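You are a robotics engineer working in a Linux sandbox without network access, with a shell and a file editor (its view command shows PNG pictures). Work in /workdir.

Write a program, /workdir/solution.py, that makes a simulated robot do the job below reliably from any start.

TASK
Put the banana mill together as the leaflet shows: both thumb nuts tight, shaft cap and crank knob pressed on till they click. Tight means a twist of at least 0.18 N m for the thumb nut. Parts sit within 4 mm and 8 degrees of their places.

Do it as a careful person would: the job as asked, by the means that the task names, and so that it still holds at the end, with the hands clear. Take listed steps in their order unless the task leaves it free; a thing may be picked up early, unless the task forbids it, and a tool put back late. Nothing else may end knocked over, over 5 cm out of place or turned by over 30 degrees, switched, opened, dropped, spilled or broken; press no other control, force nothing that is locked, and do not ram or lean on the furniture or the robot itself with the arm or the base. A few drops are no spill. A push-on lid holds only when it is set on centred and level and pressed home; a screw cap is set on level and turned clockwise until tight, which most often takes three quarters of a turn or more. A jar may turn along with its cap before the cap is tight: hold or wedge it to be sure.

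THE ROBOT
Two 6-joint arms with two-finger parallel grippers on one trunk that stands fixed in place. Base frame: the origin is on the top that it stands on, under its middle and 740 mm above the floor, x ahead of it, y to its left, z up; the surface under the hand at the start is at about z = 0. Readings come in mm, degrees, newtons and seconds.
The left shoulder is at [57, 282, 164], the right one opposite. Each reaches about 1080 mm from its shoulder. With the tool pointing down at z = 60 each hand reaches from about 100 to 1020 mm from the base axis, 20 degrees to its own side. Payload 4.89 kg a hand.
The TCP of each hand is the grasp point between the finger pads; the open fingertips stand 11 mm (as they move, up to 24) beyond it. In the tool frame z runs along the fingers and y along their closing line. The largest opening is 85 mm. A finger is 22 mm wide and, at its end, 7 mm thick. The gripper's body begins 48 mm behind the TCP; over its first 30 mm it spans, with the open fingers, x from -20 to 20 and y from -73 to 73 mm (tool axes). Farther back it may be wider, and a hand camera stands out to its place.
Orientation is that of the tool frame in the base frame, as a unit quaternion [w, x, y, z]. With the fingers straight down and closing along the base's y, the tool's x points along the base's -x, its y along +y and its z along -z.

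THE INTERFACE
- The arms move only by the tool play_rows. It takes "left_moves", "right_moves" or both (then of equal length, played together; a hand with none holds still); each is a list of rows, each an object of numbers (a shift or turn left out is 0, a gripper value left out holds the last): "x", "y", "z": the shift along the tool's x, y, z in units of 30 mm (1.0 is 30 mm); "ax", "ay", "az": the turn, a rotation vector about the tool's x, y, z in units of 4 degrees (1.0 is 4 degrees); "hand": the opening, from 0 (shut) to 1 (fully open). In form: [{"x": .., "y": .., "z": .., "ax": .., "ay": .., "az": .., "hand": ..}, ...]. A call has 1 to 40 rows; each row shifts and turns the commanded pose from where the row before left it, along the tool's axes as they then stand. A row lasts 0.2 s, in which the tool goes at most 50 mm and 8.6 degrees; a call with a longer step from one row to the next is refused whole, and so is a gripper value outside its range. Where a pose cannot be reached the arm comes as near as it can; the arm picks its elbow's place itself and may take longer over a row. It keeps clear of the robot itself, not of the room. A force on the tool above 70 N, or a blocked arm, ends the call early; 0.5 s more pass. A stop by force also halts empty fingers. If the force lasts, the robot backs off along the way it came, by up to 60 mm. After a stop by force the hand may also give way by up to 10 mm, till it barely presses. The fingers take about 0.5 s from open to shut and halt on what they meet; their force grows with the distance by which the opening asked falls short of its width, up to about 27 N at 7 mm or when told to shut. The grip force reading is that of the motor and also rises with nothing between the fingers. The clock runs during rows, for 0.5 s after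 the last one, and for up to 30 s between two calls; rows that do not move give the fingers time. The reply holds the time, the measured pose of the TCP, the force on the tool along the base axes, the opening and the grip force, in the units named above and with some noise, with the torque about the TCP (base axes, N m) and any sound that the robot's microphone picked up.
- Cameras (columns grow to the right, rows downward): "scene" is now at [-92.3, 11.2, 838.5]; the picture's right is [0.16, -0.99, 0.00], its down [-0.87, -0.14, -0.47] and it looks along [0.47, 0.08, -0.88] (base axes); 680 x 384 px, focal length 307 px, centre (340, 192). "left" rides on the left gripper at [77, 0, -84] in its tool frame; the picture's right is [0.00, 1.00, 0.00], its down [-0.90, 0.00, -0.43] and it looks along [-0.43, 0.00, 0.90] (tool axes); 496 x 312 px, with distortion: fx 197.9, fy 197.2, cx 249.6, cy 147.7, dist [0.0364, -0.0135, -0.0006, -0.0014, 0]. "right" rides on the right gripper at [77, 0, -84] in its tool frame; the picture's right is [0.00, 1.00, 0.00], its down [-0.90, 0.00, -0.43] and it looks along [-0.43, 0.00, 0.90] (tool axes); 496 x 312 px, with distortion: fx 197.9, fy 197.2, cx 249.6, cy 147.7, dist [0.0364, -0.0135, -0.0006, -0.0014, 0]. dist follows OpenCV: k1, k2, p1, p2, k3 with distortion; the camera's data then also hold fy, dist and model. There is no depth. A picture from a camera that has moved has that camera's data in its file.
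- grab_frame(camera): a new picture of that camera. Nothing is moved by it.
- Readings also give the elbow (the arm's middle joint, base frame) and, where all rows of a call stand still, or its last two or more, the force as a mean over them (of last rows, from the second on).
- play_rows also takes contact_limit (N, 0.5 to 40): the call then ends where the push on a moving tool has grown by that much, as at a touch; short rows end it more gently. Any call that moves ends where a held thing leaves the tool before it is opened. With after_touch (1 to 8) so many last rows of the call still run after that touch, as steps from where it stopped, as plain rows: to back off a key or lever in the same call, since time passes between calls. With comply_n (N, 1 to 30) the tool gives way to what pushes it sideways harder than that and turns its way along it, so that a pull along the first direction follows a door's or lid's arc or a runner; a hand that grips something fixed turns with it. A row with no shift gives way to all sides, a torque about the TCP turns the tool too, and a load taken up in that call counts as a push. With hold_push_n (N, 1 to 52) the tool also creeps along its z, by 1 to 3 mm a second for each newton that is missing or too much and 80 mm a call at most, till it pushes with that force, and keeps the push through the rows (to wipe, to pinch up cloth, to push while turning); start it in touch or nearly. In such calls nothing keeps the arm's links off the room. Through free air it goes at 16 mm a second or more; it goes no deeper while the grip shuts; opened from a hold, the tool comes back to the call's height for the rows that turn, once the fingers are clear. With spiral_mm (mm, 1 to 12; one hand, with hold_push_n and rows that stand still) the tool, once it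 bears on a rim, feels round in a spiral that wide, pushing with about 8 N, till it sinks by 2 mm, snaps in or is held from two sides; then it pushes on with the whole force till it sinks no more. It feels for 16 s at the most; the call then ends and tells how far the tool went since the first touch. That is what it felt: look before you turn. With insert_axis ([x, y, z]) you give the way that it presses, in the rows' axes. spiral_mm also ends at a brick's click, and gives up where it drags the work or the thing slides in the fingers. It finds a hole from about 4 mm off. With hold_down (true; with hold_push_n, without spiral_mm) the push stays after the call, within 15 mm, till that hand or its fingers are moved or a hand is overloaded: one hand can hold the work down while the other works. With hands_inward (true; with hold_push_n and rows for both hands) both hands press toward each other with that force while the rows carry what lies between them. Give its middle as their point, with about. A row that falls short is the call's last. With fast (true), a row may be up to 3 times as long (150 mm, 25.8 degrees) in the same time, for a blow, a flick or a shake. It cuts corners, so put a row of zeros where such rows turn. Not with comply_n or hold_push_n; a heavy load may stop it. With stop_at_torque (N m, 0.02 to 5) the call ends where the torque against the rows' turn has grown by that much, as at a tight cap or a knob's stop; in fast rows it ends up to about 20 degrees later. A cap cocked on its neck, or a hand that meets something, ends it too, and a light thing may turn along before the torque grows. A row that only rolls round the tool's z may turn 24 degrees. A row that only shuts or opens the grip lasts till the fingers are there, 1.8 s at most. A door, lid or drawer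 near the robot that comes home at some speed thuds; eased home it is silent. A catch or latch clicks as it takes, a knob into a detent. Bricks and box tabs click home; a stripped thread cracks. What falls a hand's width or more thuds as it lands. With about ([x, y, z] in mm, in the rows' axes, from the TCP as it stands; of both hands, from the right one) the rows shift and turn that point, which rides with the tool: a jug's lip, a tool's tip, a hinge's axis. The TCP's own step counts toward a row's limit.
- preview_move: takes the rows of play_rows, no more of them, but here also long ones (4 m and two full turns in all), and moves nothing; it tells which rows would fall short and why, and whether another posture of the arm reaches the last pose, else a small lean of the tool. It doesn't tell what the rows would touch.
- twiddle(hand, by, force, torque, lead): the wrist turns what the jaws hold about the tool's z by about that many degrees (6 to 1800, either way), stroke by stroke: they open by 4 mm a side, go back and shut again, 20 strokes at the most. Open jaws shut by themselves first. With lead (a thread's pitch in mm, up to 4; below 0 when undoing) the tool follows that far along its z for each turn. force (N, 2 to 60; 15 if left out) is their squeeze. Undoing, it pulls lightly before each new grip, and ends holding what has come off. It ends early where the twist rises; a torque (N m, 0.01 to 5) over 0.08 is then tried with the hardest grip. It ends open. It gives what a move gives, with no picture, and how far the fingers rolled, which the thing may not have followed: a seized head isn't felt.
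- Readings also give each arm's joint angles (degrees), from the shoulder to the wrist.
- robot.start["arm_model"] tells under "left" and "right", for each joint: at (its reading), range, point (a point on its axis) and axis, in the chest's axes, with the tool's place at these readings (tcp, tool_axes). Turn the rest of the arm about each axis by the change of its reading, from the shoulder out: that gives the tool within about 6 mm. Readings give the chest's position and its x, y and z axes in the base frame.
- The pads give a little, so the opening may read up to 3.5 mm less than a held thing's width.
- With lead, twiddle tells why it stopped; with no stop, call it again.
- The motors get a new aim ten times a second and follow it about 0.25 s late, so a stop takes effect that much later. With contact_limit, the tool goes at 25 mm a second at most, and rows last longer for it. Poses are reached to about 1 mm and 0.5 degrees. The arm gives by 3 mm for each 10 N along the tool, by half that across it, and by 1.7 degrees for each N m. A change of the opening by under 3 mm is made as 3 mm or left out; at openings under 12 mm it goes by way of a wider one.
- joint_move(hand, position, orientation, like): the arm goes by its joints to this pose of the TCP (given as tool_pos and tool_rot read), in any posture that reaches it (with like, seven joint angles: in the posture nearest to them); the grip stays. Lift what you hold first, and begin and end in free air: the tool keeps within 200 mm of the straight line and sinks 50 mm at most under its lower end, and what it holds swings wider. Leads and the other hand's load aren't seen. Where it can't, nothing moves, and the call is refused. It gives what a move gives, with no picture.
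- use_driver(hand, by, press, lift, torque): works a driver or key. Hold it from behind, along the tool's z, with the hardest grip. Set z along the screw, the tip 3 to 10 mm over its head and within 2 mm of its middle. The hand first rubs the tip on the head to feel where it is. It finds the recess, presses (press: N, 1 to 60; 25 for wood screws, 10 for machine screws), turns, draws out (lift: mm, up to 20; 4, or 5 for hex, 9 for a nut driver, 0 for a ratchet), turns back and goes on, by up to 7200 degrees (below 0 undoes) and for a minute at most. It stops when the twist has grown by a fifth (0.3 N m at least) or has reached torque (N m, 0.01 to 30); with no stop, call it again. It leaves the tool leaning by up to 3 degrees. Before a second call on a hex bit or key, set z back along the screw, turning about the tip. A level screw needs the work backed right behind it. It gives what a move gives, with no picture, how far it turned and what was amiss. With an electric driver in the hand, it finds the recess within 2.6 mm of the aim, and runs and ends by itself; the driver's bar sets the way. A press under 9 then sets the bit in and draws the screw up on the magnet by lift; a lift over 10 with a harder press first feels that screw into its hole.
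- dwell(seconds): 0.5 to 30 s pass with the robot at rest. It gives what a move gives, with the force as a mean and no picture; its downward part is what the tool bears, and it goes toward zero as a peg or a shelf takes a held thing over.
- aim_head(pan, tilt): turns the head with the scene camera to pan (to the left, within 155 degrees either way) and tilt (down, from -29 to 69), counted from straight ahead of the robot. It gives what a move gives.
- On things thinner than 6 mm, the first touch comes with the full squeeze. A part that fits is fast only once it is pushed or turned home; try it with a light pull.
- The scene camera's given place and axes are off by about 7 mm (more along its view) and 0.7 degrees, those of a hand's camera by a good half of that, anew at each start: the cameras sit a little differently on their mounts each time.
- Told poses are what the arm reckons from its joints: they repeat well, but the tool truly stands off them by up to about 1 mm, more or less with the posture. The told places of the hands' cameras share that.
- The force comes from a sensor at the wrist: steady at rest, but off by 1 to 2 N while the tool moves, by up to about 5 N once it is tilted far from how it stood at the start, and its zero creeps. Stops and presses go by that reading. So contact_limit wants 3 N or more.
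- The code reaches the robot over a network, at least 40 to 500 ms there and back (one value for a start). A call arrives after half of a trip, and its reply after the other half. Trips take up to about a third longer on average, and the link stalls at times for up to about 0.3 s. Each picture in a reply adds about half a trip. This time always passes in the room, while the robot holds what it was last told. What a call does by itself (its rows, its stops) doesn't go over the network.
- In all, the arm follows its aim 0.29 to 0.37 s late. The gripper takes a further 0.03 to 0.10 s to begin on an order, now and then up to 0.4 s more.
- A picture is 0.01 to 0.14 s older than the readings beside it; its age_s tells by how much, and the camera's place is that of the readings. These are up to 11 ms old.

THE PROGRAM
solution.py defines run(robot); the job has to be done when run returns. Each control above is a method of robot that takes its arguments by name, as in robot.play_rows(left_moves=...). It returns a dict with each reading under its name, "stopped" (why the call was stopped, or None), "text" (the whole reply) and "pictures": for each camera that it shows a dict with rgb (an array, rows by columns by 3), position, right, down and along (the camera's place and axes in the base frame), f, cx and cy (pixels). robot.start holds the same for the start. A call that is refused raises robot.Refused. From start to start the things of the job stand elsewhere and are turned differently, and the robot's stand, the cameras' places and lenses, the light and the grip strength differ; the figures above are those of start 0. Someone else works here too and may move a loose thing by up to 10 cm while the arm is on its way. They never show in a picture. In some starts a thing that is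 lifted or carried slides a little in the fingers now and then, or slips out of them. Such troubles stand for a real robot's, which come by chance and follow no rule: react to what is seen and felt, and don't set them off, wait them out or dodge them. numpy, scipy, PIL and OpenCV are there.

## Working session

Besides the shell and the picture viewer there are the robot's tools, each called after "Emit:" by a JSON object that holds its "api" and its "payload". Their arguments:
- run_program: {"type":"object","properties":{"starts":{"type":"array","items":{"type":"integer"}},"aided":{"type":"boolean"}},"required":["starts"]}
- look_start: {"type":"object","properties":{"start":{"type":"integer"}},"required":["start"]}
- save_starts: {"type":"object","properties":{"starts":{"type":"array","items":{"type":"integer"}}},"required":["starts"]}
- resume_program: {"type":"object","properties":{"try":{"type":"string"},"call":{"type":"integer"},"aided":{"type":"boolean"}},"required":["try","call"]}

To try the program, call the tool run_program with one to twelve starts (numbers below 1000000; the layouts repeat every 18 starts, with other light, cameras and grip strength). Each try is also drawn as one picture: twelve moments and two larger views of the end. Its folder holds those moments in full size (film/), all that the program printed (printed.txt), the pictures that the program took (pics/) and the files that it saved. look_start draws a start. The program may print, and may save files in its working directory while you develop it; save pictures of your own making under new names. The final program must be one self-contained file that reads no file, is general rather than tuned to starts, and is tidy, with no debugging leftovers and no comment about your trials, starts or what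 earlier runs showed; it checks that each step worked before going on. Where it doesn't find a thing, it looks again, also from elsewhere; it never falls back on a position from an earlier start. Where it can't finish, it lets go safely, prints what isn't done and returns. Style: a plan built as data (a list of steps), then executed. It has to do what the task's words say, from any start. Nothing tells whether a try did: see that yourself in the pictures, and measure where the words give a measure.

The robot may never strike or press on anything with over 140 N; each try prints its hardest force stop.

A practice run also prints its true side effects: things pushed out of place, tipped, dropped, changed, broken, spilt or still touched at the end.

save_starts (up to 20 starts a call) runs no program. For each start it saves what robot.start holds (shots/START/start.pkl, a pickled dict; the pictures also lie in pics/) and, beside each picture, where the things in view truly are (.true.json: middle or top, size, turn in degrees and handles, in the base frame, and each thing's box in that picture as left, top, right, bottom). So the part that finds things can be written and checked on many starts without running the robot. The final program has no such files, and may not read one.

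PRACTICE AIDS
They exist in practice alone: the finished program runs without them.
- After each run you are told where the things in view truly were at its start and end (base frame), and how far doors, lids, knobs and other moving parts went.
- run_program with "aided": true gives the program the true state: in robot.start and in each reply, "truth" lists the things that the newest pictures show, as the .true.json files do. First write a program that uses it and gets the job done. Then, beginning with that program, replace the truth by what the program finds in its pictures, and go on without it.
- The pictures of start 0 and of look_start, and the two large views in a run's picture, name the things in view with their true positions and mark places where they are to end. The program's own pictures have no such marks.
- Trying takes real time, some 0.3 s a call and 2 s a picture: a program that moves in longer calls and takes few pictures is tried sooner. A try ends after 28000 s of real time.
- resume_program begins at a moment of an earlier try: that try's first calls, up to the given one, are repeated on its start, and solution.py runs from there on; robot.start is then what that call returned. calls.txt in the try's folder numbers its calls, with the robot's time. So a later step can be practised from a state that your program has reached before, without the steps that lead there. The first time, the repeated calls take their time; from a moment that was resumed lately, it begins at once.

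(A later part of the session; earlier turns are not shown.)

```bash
        def of_both(x):
            return of_base(x) + [(fingers, strips, fingers.camera @ inverse(mount(x)), ())] * 2

        spreads = (10, 10, 0.7, 0.2, 0.2, 5, 5, 5, 7, 1, 1, 1)
        x = align(of_both, spreads, (4, 2, 2), align(of_base, spreads, (9, 6, 4, 2)))
        self.mount = mount(x)
        for view, tool in zip(views, tools):
            view.camera = tool @ self.mount
        return levelled(nudge(x, shift(*base.pose[:3, 3])) @ base.pose)
E
cat > src/75_grasps.py <<'E'


# ---------------------------------------------------------------------------
# Choosing how to hold a thing, so that it can be both picked up and put down.
# ---------------------------------------------------------------------------

LEAST_MARGIN = 8.0    # by which the fingers open wider than what they take


@dataclass
class Move:
    hand: Hand
    pinch: Pinch
    grip: np.ndarray     # the thing's pose in the tool frame
    start: np.ndarray    # its poses before and after, each chosen among those that look the same
    goal: np.ndarray
    cost: float


@functools.lru_cache(None)
def grips(kind):
    """The ways to hold a kind of thing, as (cost, pinch, the thing's pose in the tool frame)."""
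    found = []
    for pinch, flip, tilt, short, aside in itertools.product(kind.pinches, (0, 180) if kind.period else (0,),
                                                             range(-180, 180, 15), (0, 1.5, 3.5), (0, 3, -3, 6, -6)):
        bite = pinch.bite - short
        grip = inverse(pinch.frame @ turn(Z, flip) @ turn(Y, tilt) @ DOWN @ shift(aside, 0, bite - fingertip(pinch.width)))
        points, boxes = apply(grip, kind.shape.cloud), hand_boxes(pinch.width + 1)
        if bite >= 3 and box_gap(points, boxes[PADS]) > 0 and box_gap(points, np.delete(boxes, PADS, 0)) > 3:
            found.append((2.5 * short + 0.7 * abs(aside) + 3 * (not pinch.fits), pinch, grip))
    return sorted(found, key=lambda option: option[0])


def least_gap(room, T, away, width):
    """How clear the hand stays on a straight way out from T."""
    boxes, least = hand_boxes(width), np.inf
    for distance in range(0, 181, 20):
        here = room.box_gap(moved(T, distance * away), boxes)
        least = min(least, here)
        if not 0 < here < 25:
            break
    return least


def opening(room, T, width):
    """The widest handy opening for taking or leaving something of this width at T."""
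    tightest = min(4, least_gap(room, T, -T[:3, 2], width + LEAST_MARGIN))
    return next(width + margin for margin in (18, 13, LEAST_MARGIN)
                if least_gap(room, T, -T[:3, 2], width + margin) >= tightest)


def stance(hand, tools, width, room, bound=np.inf):
    """The cost and the index of the best of these tool poses for taking or leaving something of this width."""
    obstacles, options = hand.obstacles(other_rests=True), []
    for i, T in enumerate(tools):
        tilt = angle_between(T[:3, 2], -Z)
        joints = hand.arm.solve(T) if tilt < 62 else None
        if joints is not None:
            strain = 0.01 * abs(joints[5]) + 0.2 * max(0, abs(joints[5]) - 130) + 0.2 * max(0, abs(joints[4] - 90) - 35)
            options.append((0.3 * tilt + strain + 0.03 * max(0, 100 - T[1, 3] * hand.arm.side), i))

    def further(i):
        T = tools[i]
        space = least_gap(room, T, Z, width)
        if space > 0.8:
            space = min(space, least_gap(room, T, -T[:3, 2], width + LEAST_MARGIN))
        ways = (T, T @ shift(z=-90), moved(T, 110 * Z))
        if space <= 0.8 or not all(hand.can_stand(U, room, obstacles) for U in ways):
            return np.inf
        return 1.5 * max(0, 5 - space)

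    return cheapest(options, further, bound)


def plan_move(hands, thing, goals, room, fitting):
    """The best way to bring a thing to one of the goals, or None."""
    starts = [thing.pose @ S for S in thing.kind.symmetries()]
    best, bound = None, np.inf
    for cost, pinch, grip in grips(thing.kind):
        if cost >= bound - 2:
            break
        for hand in hands if pinch.fits or not fitting else ():
            taking, i = stance(hand, np.array(starts) @ inverse(grip), pinch.width, room, bound - cost)
            if i is not None:
                leaving, j = stance(hand, np.array(goals) @ inverse(grip), pinch.width, room, bound - cost - taking)
                if j is not None:
                    bound = cost + taking + leaving
                    best = Move(hand, pinch, grip, starts[i], goals[j], bound)
    return best


def lying_poses(kind, spot):
    """For each way in which a kind of thing can lie, the most upright first, its poses on a spot."""
    for down in sorted(kind.rests, key=lambda down: unit(down)[2]):
        T = spin(swing(down, -Z)) @ shift(*-kind.shape.middle)
        T = moved(T, -apply(T, kind.shape.corners)[:, 2].min() * Z)
        yield [shift(*spot) @ turn(Z, yaw) @ T for yaw in range(0, 360, 15)]
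E
cat > src/80_cell.py <<'E'


# ---------------------------------------------------------------------------
# The robot at its table: the skills that the plan calls on.
# ---------------------------------------------------------------------------

class Cell:
    def __init__(self, robot):
        self.robot, self.readings, self.sounds = robot, dict(robot.start), []
        self.hands = {name: Hand(self, name) for name in ('left', 'right')}
        self.world, self.explored = None, False

    def call(self, control, **arguments):
        try:
            reply = getattr(self.robot, control)(**arguments)
        except self.robot.Refused as refusal:
            raise Trouble(f'{control} was refused: {refusal}') from None
        self.readings.update(reply)
        self.sounds.append(str(reply.get('heard', '')))
        return reply

    def room(self, *without):
        """What the hands must keep clear of: till the table is explored, all that could stand on it."""
        if self.world is None:
            return Room(np.zeros((0, 3)), lambda points: np.clip(0.8 * points[:, 0] - 263, 185, 275))
        room = self.world.room(*without)
        if not self.explored:
            room.floor = lambda points: 185 if self.world.base.pose is None else 95
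        return room

    def robot_outline(self, viewer=None):
        """The screens and the spheres by which the robot itself can block a view."""
        screens, beads = [], []
        for hand in self.hands.values():
            boxes = hand_boxes(hand.width)[:9 if hand is viewer else None]
            screens.append(Screen(boxes_shape(boxes + [[-1], [1]]), hand.pose))
            beads += hand.arm.beads(hand.joints)[:2 if hand is viewer else 3]
        return screens, np.concatenate(beads)

    def take_turn(self, hand):
        hand.other.park()
        return hand

    def hand_near(self, spot):
        return self.take_turn(self.hands['left' if spot[1] > 100 else 'right'])

    # Finding things.

    def explore(self):
        """Find the board, calibrate both hand cameras on the base and find every part."""
        for hand in sorted(self.hands.values(), key=lambda hand: -hand.arm.side * hand.pose[1, 3]):
            hand.park()
        world = self.world = World(self.find_board(), [(0, 0)] + [hand.arm.foot[:2] for hand in self.hands.values()])
        self.explored, views = False, []
        for hand in self.hands.values():
            own = self.survey(hand, 320)
            if world.base.pose is None:
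                world.base.pose = world.find(world.base, own)
            if world.base.pose is None:
                own += self.survey(hand, 400, 30)
                world.base.pose = world.find(world.base, own)
            if world.base.pose is None:
                raise Trouble('the base of the mill is not to be seen')
            own += hand.look_at(apply(world.base.pose, 15 * Z), 90, 250, (15, 35, 35, 35))
            world.base.pose = hand.calibrate(own, world.base)
            views += own
        world.board = fit(BOARD, world.board, views, (15, 15, 0.01, 0.01, 0.01, 2), reaches=(9, 5, 2))
        for thing in world.things[1:]:
            thing.pose = world.find(thing, views)
        self.explored = True
        for thing in world.things:
            if thing.pose is None:
                self.seek(thing)

    def find_board(self):
        for pan, tilt in ((8, 60), (-10, 55), (25, 55)):
            self.call('aim_head', pan=pan, tilt=tilt)
            picture = self.robot.grab_frame(camera='scene')['pictures']['scene']
            board = find_board(View(picture, told_pose(picture), *self.robot_outline()))
            if board is not None:
                return levelled(board, 0)
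        raise Trouble('the board is not to be seen')

    def survey(self, hand, distance, slant=10):
        """Views of a hand's half of the board and of the table round it."""
        self.take_turn(hand)
        corners = np.array([(320, 70, 0), (320, -150, 0), (110, -170, 0), (110, 70, 0)]) * (-hand.arm.side, 1, 1)
        return [view for spot in apply(self.world.board, corners) for view in hand.look_at(spot, 120, distance, [slant])]

    def seek(self, thing):
        """Look for a thing round the place where it last was, then all over the table."""
        last = None if thing.pose is None else thing.middle * (1, 1, 0) + BOARD_TOP * Z
        thing.pose, thing.seat, thing.lost = None, None, False
        looks = [lambda distance=distance, slant=slant: [view for hand in self.hands.values()
                                                         for view in self.survey(hand, distance, slant)]
                 for distance, slant in ((300, 10), (260, 35))]
        if last is not None:
            looks.insert(0, lambda: self.hand_near(last).look_at(last, 130, 260, (10, 30, 30), self.world.screens()))
        for look in looks:
            thing.pose = self.world.find(thing, look())
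            if thing.pose is not None:
                return
        raise Trouble(f'a {thing.kind.name} is not to be seen')

    def close_views(self, hand, thing, earlier=()):
        radius = thing.shape.radius
        return hand.look_at(thing.middle, radius, 135 + radius, (30, 30), self.world.screens(thing), earlier)

    def examine(self, hand, thing):
        """Look closely at a thing from two sides and renew its pose. Returns the views."""
        views = self.close_views(self.take_turn(hand), thing)
        if thing.seat is None:
            score, T = self.world.search(thing, thing.middle, 10, views)
        else:
            score, T = self.world.search_over_seat(thing, views)
        if score < LIKELY:
            thing.lost = True
            raise Trouble(f'the {thing.kind.name} is not where it was')
        thing.pose = T
        return views

    def track_mill(self, views):
        """Renew the mill's pose from views of it. Returns what slight rise and lean they still show."""
        world, base = self.world, self.world.base
        seen = world.sight_mill(views) @ base.pose
        if world.mill_likeness(seen, views) < LIKELY:
            score, T = world.search(base, base.middle, 130, views)
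            if T is not None:
                T = min((T @ S for S in base.kind.symmetries()), key=lambda T: gap(T, base.pose)[1])
            if T is None or world.mill_likeness(T, views) < LIKELY:
                raise Trouble('the mill is not to be made out')
            world.move_mill(T)
            seen = world.sight_mill(views) @ base.pose
        world.move_mill(levelled(seen))
        return seen @ inverse(base.pose)

    # Taking and leaving things.

    def plan(self, thing, goals, fitting, hands=None):
        return plan_move(hands or list(self.hands.values()), thing, goals, self.world.room(thing), fitting)

    def plan_lay_down(self, thing, hands=None):
        """The best way to lay a thing on a free spot, as upright as one hold allows."""
        for goals in lying_poses(thing.kind, self.world.free_spots(thing.middle)[0]):
            move = self.plan(thing, goals, False, hands)
            if move is not None:
                return move
        return None

    def pick(self, thing, move, views):
        hand, width, world = self.take_turn(move.hand), move.pinch.width, self.world
        T = move.start @ inverse(move.grip)
        hand.approach(T @ shift(z=-55), -T[:3, 2], opening(world.room(thing), T, width))
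        view, screens = hand.look(), world.screens(thing)
        thing.pose = fit(thing.shape, move.start, [view, *views], (3, 3, 0.2, 0.2, 0.2, 3), screens)
        if likeness(thing.kind, thing.pose, [view], screens)[0] < 0.3:
            raise Trouble(f'the {thing.kind.name} has moved')
        T = thing.pose @ inverse(move.grip)
        hand.line(T @ shift(z=-40))
        if hand.feel_toward(T, 6, 5) and gap(hand.pose, T)[0] > 3:
            raise Trouble(f'the fingers met something on their way to the {thing.kind.name}')
        hand.settle(T)
        miss = (inverse(hand.pose) @ T)[:3, 3] * (1, 0, 1)
        hand.set_width(0)
        if not -4 < hand.width - width < 2.5:
            hand.set_width(width + 13)
            raise Trouble(f'the fingers did not close on the {thing.kind.name} as they should')
        hand.load, hand.grip, hand.pinch = thing, shift(*miss) @ move.grip, move.pinch
        thing.seat = None
        hand.withdraw(Z, 30)

    def release(self, hand):
        thing, hand.load = hand.load, None
        hand.set_width(opening(self.world.room(thing), hand.aim, hand.pinch.width))
        hand.withdraw(-hand.aim[:3, 2], 60)

    def lay_down(self, hand, goal):
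        T = goal @ inverse(hand.grip)
        hand.approach(moved(T, 15 * Z), Z)
        hand.feel_toward(moved(T, -4 * Z), 4, 2)
        self.release(hand)

    def let_go(self):
        """Lay down whatever is held, and bring both hands into the open."""
        for hand in self.hands.values():
            if self.room(hand.load).box_gap(hand.pose, hand.boxes()) < hand.TRAVEL_GAP and self.explored:
                hand.withdraw(Z if hand.load else -hand.aim[:3, 2], 10)
            if hand.load is not None:
                for goals in lying_poses(hand.load.kind, self.world.free_spots(hand.load.middle)[0]):
                    i = stance(hand, np.array(goals) @ inverse(hand.grip), hand.pinch.width, self.room(hand.load))[1]
                    if i is not None:
                        self.lay_down(self.take_turn(hand), goals[i])
                        break

    # Fitting parts.

    def seats(self, step):
        return [self.world.base.pose @ moved(S, step.seat) for S in KINDS[step.kind].symmetries()]

    def choose(self, step):
        """Of the loose things of a step's kind, the one that is best to take."""
        things = [thing for thing in self.world.things if thing.kind.name == step.kind and thing.seat is None]
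        if len(things) == 1:
            return things[0]
        moves = [self.plan(thing, self.seats(step), True) for thing in things]
        return things[np.argmin([move.cost if move else np.inf for move in moves])]

    def fetch(self, step, thing):
        """Pick a thing up so that it can be fitted, by way of a free spot if need be. Returns the move."""
        for _ in range(4):
            move = self.plan(thing, self.seats(step), True) or self.plan_lay_down(thing)
            hand = move.hand if move else self.hand_near(thing.middle)
            views = self.examine(hand, thing)
            move = self.plan(thing, self.seats(step), True, [hand]) or self.plan(thing, self.seats(step), True)
            if move is not None:
                self.pick(thing, move, views)
                return move
            move = self.plan_lay_down(thing)
            if move is None:
                break
            self.pick(thing, move, views)
            self.lay_down(move.hand, move.goal)
        raise Trouble(f'there is no way to take hold of the {thing.kind.name}')

    def sight_grip(self, hand, view, thorough):
        """Renew the pose of the held thing in the fingers; if it has slid, with a look from the other hand."""
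        thing, screens = hand.load, self.world.screens(hand.load)
        frame = pose(hand.pose[:3, :3], (thing.pose @ hand.pinch.frame)[:3, 3])
        kept = fit(thing.shape, thing.pose, [view], (0.5, 0.4, 0.5, 0.4, 0.6, 1), screens, frame, (3, 2))
        slid = self.world.search_in_fingers(thing, frame, [view])
        scores = [likeness(thing.kind, T, [view], screens)[0] for T in (kept, slid)]
        if thorough or scores[1] > scores[0] + 0.06:
            sides = hand.other.look_at(thing.middle, thing.shape.radius, 190, [55], screens, [view])
            for side in sides:
                side.camera = inverse(self.world.sight_mill([side])) @ side.camera
            kept = self.world.search_in_fingers(thing, frame, [view, *sides])
            hand.other.park()
        thing.pose, hand.grip = kept, inverse(hand.pose) @ kept

    def take_aim(self, hand, step, seat, thorough):
        """From above the seat, measure the mill and the held thing. Returns the tool pose that seats it."""
        world, view = self.world, hand.look()
        view.camera = inverse(self.track_mill([view])) @ view.camera
        goal = world.base.pose @ seat
        if step.carrier != 'base':
            carrier = next(thing for thing in world.mill() if thing.kind.name == step.carrier)
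            carrier.pose = fit(carrier.shape, carrier.pose, [view], (0.4, 0.4, 0.01, 0.01, 0.01, 2),
                               world.screens(carrier), reaches=(3, 2))
            play = carrier.pose @ inverse(world.base.pose @ carrier.seat)
            goal = play @ goal if step.keyed else moved(goal, apply(play, goal[:3, 3]) - goal[:3, 3])
        self.sight_grip(hand, view, thorough)
        if not hand.load.kind.period:
            held = hand.load.pose
            goal = pose((spin(swing(held[:3, 2], goal[:3, 2] * np.sign(held[2, 2] * goal[2, 2]))) @ held)[:3, :3], goal[:3, 3])
        return goal @ inverse(hand.grip)

    def lower(self, hand, step, home):
        """Lower the held thing from over its seat, feeling for the way in. Returns whether it got down."""
        def height():
            return hand.pose[2, 3] - home[2, 3]

        def go_down(limit):
            hand.feel_toward(moved(hand.aim, -(height() + 4) * Z), limit)

        hand.line(moved(home, (step.entry + 4) * Z))
        hand.settle(hand.aim)
        go_down(4)
        for limit in (6, 9):
            if height() > 2.5:
                hand.push_down(8, spiral_mm=4)
            if height() > 2.5:
                go_down(limit)
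        return height() < 2.5

    def fit_in(self, step, thing, move):
        hand, seat = move.hand, inverse(self.world.base.pose) @ move.goal
        home = moved(move.goal @ inverse(hand.grip), step.proud * Z)
        hand.approach(moved(home, (step.entry + 14) * Z), Z)
        for thorough in (False, True, True):
            home = moved(self.take_aim(hand, step, seat, thorough), step.proud * Z)
            if self.lower(hand, step, home):
                thing.seat = seat
                self.release(hand)
                return
            hand.line(moved(hand.aim, (home[2, 3] + step.entry + 14 - hand.aim[2, 3]) * Z), 8)
            hand.aim = hand.pose
        raise Trouble(f'the {thing.kind.name} does not go down onto its seat')

    def is_seated(self, hand, thing, proud):
        """Whether a thing sits on its seat, or at most so proud of it; in doubt, with a look from two more sides."""
        world, views = self.world, [hand.look()]
        for _ in range(2):
            lean = self.track_mill(views)
            for view in views:
                view.camera = inverse(lean) @ view.camera
            proper, screens = world.base.pose @ thing.seat, world.screens(thing)
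            fits = [fit(thing.shape, moved(proper, rise * Z), views, (0.7, 0.7, 0.5, 0.3, 0.3, 3), screens, reaches=(4, 2))
                    for rise in np.arange(proud, -1, -2.0)]
            score, T = max(((likeness(thing.kind, T, views, screens)[0], T) for T in fits), key=lambda found: found[0])
            if score > max(0.3, world.search_over_seat(thing, views)[0] - 0.12):
                thing.pose = pose(turn(Z, spin_of(T @ inverse(proper))[2])[:3, :3] @ proper[:3, :3], T[:3, 3])
                return True
            views = self.close_views(hand, thing, views)
        return False

    def upright_stance(self, hand, point, width, thing):
        """The pose in which the fingertips stand straight down at a point, with the wrist near its middle."""
        tools = [shift(*point) @ turn(Z, yaw) @ DOWN @ shift(z=-fingertip(width)) for yaw in range(0, 360, 15)]
        i = stance(hand, tools, width, self.world.room(thing))[1]
        if i is None:
            raise Trouble(f'the hand cannot get at the {thing.kind.name}')
        return tools[i]

    def screw(self, hand, thing):
        """Turn a nut that sits on its post down till it is tight."""
        width = thing.kind.pinches[0].width
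        T = self.upright_stance(hand, apply(self.world.base.pose @ thing.seat, 6.5 * Z), width, thing)
        hand.approach(T, Z, width + 13)
        hand.settle(T)
        for _ in range(6):
            stopped = self.call('twiddle', hand=hand.name, by=1800, force=20, torque=NUT_TORQUE, lead=NUT_PITCH)['stopped']
            hand.aim = hand.pose
            if stopped:
                break
            hand.line(moved(hand.aim, T[:3, 3] - hand.aim[:3, 3]))
        hand.withdraw(Z, 60)
        if 'torque asked' not in (stopped or ''):
            raise Trouble(f'the nut did not come tight ({stopped or "it keeps turning"})')

    def press(self, hand, thing):
        """Press a thing home with the shut fingers, ever harder, till it clicks."""
        def clicked():
            return any('snap' in sound or 'click' in sound for sound in self.sounds)

        T = self.upright_stance(hand, apply(thing.pose, thing.shape.corners[:, 2].max() * Z), 0, thing)
        hand.approach(moved(T, 12 * Z), Z, 0)
        hand.settle(hand.aim)
        if hand.feel_toward(moved(T, -6 * Z), 4, 2):
            for force in (10, 18, 26, 34, 42, 50):
                hand.push_down(force)
                if clicked():
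                    break
        hand.withdraw(Z, 70)
        hand.set_width(50)
        if not clicked():
            raise Trouble(f'the {thing.kind.name} did not click')

    def perform(self, step):
        """Fit one part and make it fast, starting over from where things stand after any trouble."""
        thing, hand, self.sounds = self.choose(step), None, []
        for _ in range(ATTEMPTS):
            try:
                self.let_go()
                if thing.lost or thing.pose is None:
                    self.seek(thing)
                if thing.seat is None or not self.is_seated(hand, thing, step.proud):
                    move = self.fetch(step, thing)
                    hand, self.sounds = move.hand, []
                    self.fit_in(step, thing, move)
                    if not self.is_seated(hand, thing, step.proud):
                        raise Trouble(f'the {step.kind} does not sit on its seat')
                if step.finish is not None:
                    step.finish(self, hand, thing)
                    if not self.is_seated(hand, thing, 0):
                        raise Trouble(f'the {step.kind} is not down on its seat')
                return
            except Trouble as trouble:
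                print(f'{step.name}: {trouble}')
        raise Trouble('too many attempts')
E
cat > src/90_plan.py <<'E'


# ---------------------------------------------------------------------------
# The plan: the leaflet's steps, in its order.
# ---------------------------------------------------------------------------

ATTEMPTS = 8
NUT_TORQUE, NUT_PITCH = 0.28, 1.25


@dataclass
class Step:
    name: str
    kind: str
    seat: tuple              # where the part's origin belongs, in the mill's frame
    entry: float             # how far it goes down from its first possible touch
    carrier: str = 'base'    # the part that it goes onto or into
    keyed: bool = False      # its place turns with that part
    proud: float = 0.0       # how far it stands over its seat till it is made fast
    finish: object = None    # the skill that makes it fast


PLAN = [
    Step('cup into the ring', 'cup', (0, 0, 15.3), 5),
    Step('hopper over the posts', 'hopper', (0, 0, 60.3), 69),
    Step('sieve into the hopper', 'sieve', (0, 0, 87.3), 37, 'hopper'),
    Step('paddle onto the pin', 'paddle', (0, 0, 90.3), 22, 'sieve'),
    Step('left sleeve', 'sleeve', (-POST_X, 0, 89.3), 65),
    Step('right sleeve', 'sleeve', (POST_X, 0, 89.3), 65),
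    Step('bridge over the posts', 'bridge', (0, 0, 132), 33),
    Step('left thumb nut', 'nut', (-POST_X, 0, 140), 6, proud=8, finish=Cell.screw),
    Step('right thumb nut', 'nut', (POST_X, 0, 140), 6, proud=8, finish=Cell.screw),
    Step('crank onto the shaft', 'crank', (0, 0, 140), 25, 'paddle', keyed=True),
    Step('shaft cap', 'cap', (0, 0, 155), 8, 'paddle', proud=2, finish=Cell.press),
    Step('crank knob', 'knob', (CRANK_ARM, 0, 149), 13, 'crank', keyed=True, proud=2, finish=Cell.press),
]


def run(robot):
    cell, left = Cell(robot), list(PLAN)
    try:
        cell.explore()
        while left:
            cell.perform(left[0])
            print(f'{left.pop(0).name}: done')
    except Trouble as trouble:
        print(f'Giving up: {trouble}. Not done: {", ".join(step.name for step in left)}.')
    try:
        cell.let_go()
        for hand in cell.hands.values():
            hand.park()
    except Trouble as trouble:
        print(f'The hands could not be parked: {trouble}.')
E
python3 - <<'E'
s=open('src/10_geometry.py').read()
s=s.replace("import itertools\n","import copy\nimport functools\nimport itertools\n")
open('src/10_geometry.py','w').write(s)
s=open('src/30_models.py').read()
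s=s.replace("DOWN = turn(Y, 180)\n","DOWN = turn(Y, 180)\nPADS = [0, 4]    # among the hand's boxes\n")
open('src/30_models.py','w').write(s)
s=open('src/50_world.py').read()
s=s.replace("    seat: np.ndarray = None    # its proper pose in the mill's frame, once it has been put there\n","    seat: np.ndarray = None    # its proper pose in the mill's frame, once it has been put there\n    lost: bool = False         # it has left its last known pose\n")
s=s.replace("def find_board(view):",'''def levelled(T, height=BOARD_TOP):
    """The pose that stands upright at this height, at the place and with the heading of T."""
    return shift(T[0, 3], T[1, 3], height) @ turn(Z, heading(T[:3, 0]))


def find_board(view):''')
s=s.replace("if thing.pose is not None and thing not in without]","if thing.pose is not None and not thing.lost and thing not in without]")
s=s.replace("    def sight_mill(self, views):",'''    def best_fit(self, thing, guesses, views, spreads, frame=None):
        """The likeness and the pose of the best fit that starts from one of the likeliest guesses."""
        screens = self.screens(thing)
        guesses = sorted(guesses, key=lambda T: -likeness(thing.kind, T, views, screens, rough=True)[0])
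        fits = [fit(thing.shape, T, views, spreads, screens, frame) for T in guesses[:3]]
        return max(((likeness(thing.kind, T, views, screens)[0], T) for T in fits), key=lambda found: found[0])

    def search_over_seat(self, thing, views):
        """The best fit of a thing that may be caught somewhere over its seat."""
        proper = self.base.pose @ thing.seat
        return self.best_fit(thing, [moved(proper, rise * Z) for rise in range(0, 70, 3)], views, (2, 2, 3, 4, 4, 10))

    def search_in_fingers(self, thing, frame, views):
        """The best fit of a held thing that may have slid along the pads, whose axes the frame has."""
        guesses = [nudge((x, 0, z, 0, tilt, 0), frame) @ thing.pose
                   for x, z, tilt in itertools.product((-5, 0, 5), (-4, 0, 4, 8), (-10, 0, 10))]
        return self.best_fit(thing, guesses, views, (2.5, 0.5, 2.5, 0.6, 4, 4), frame)[1]

    def mill_likeness(self, T, views):
        """How well the views bear out the mill with its base at T."""
        motion = T @ inverse(self.base.pose)
        support, length = 0, 20
        for thing, view in itertools.product(self.mill(), views):
            screens = [Screen(other.shape, motion @ other.pose if other in self.mill() else other.pose)
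                       for other in self.known([thing])]
            points, normals, outline, lengths = visible_edges(thing.shape, motion @ thing.pose, view, screens)
            contours = lookup(view.contours, view.project(apply(motion @ thing.pose, points)))
            support += ((contours * doubled(normals)).sum(1) * lengths)[outline].sum()
            length += lengths[outline].sum()
        return support / length

    def sight_mill(self, views):''')
open('src/50_world.py','w').write(s)
s=open('lab.py').read()
s=s.replace("src/[1-6]*.py","src/*.py")
open('lab.py','w').write(s)
E
cat > mk.sh <<'E'
cd /workdir/dev; cat src/*.py "$@" > ../solution.py
E
python3 -c "exec(open('lab.py').read())
for k in KINDS.values():
    t=time.time(); print(k.name,len(grips(k)),round(time.time()-t,1))"
```

```text
base 0 0.0
hopper 40 0.2
bridge 312 0.4
cup 246 0.3
sieve 110 0.2
paddle 610 0.8
sleeve 350 0.2
crank 764 0.7
knob 360 0.2
nut 240 0.1
cap 240 0.1
```

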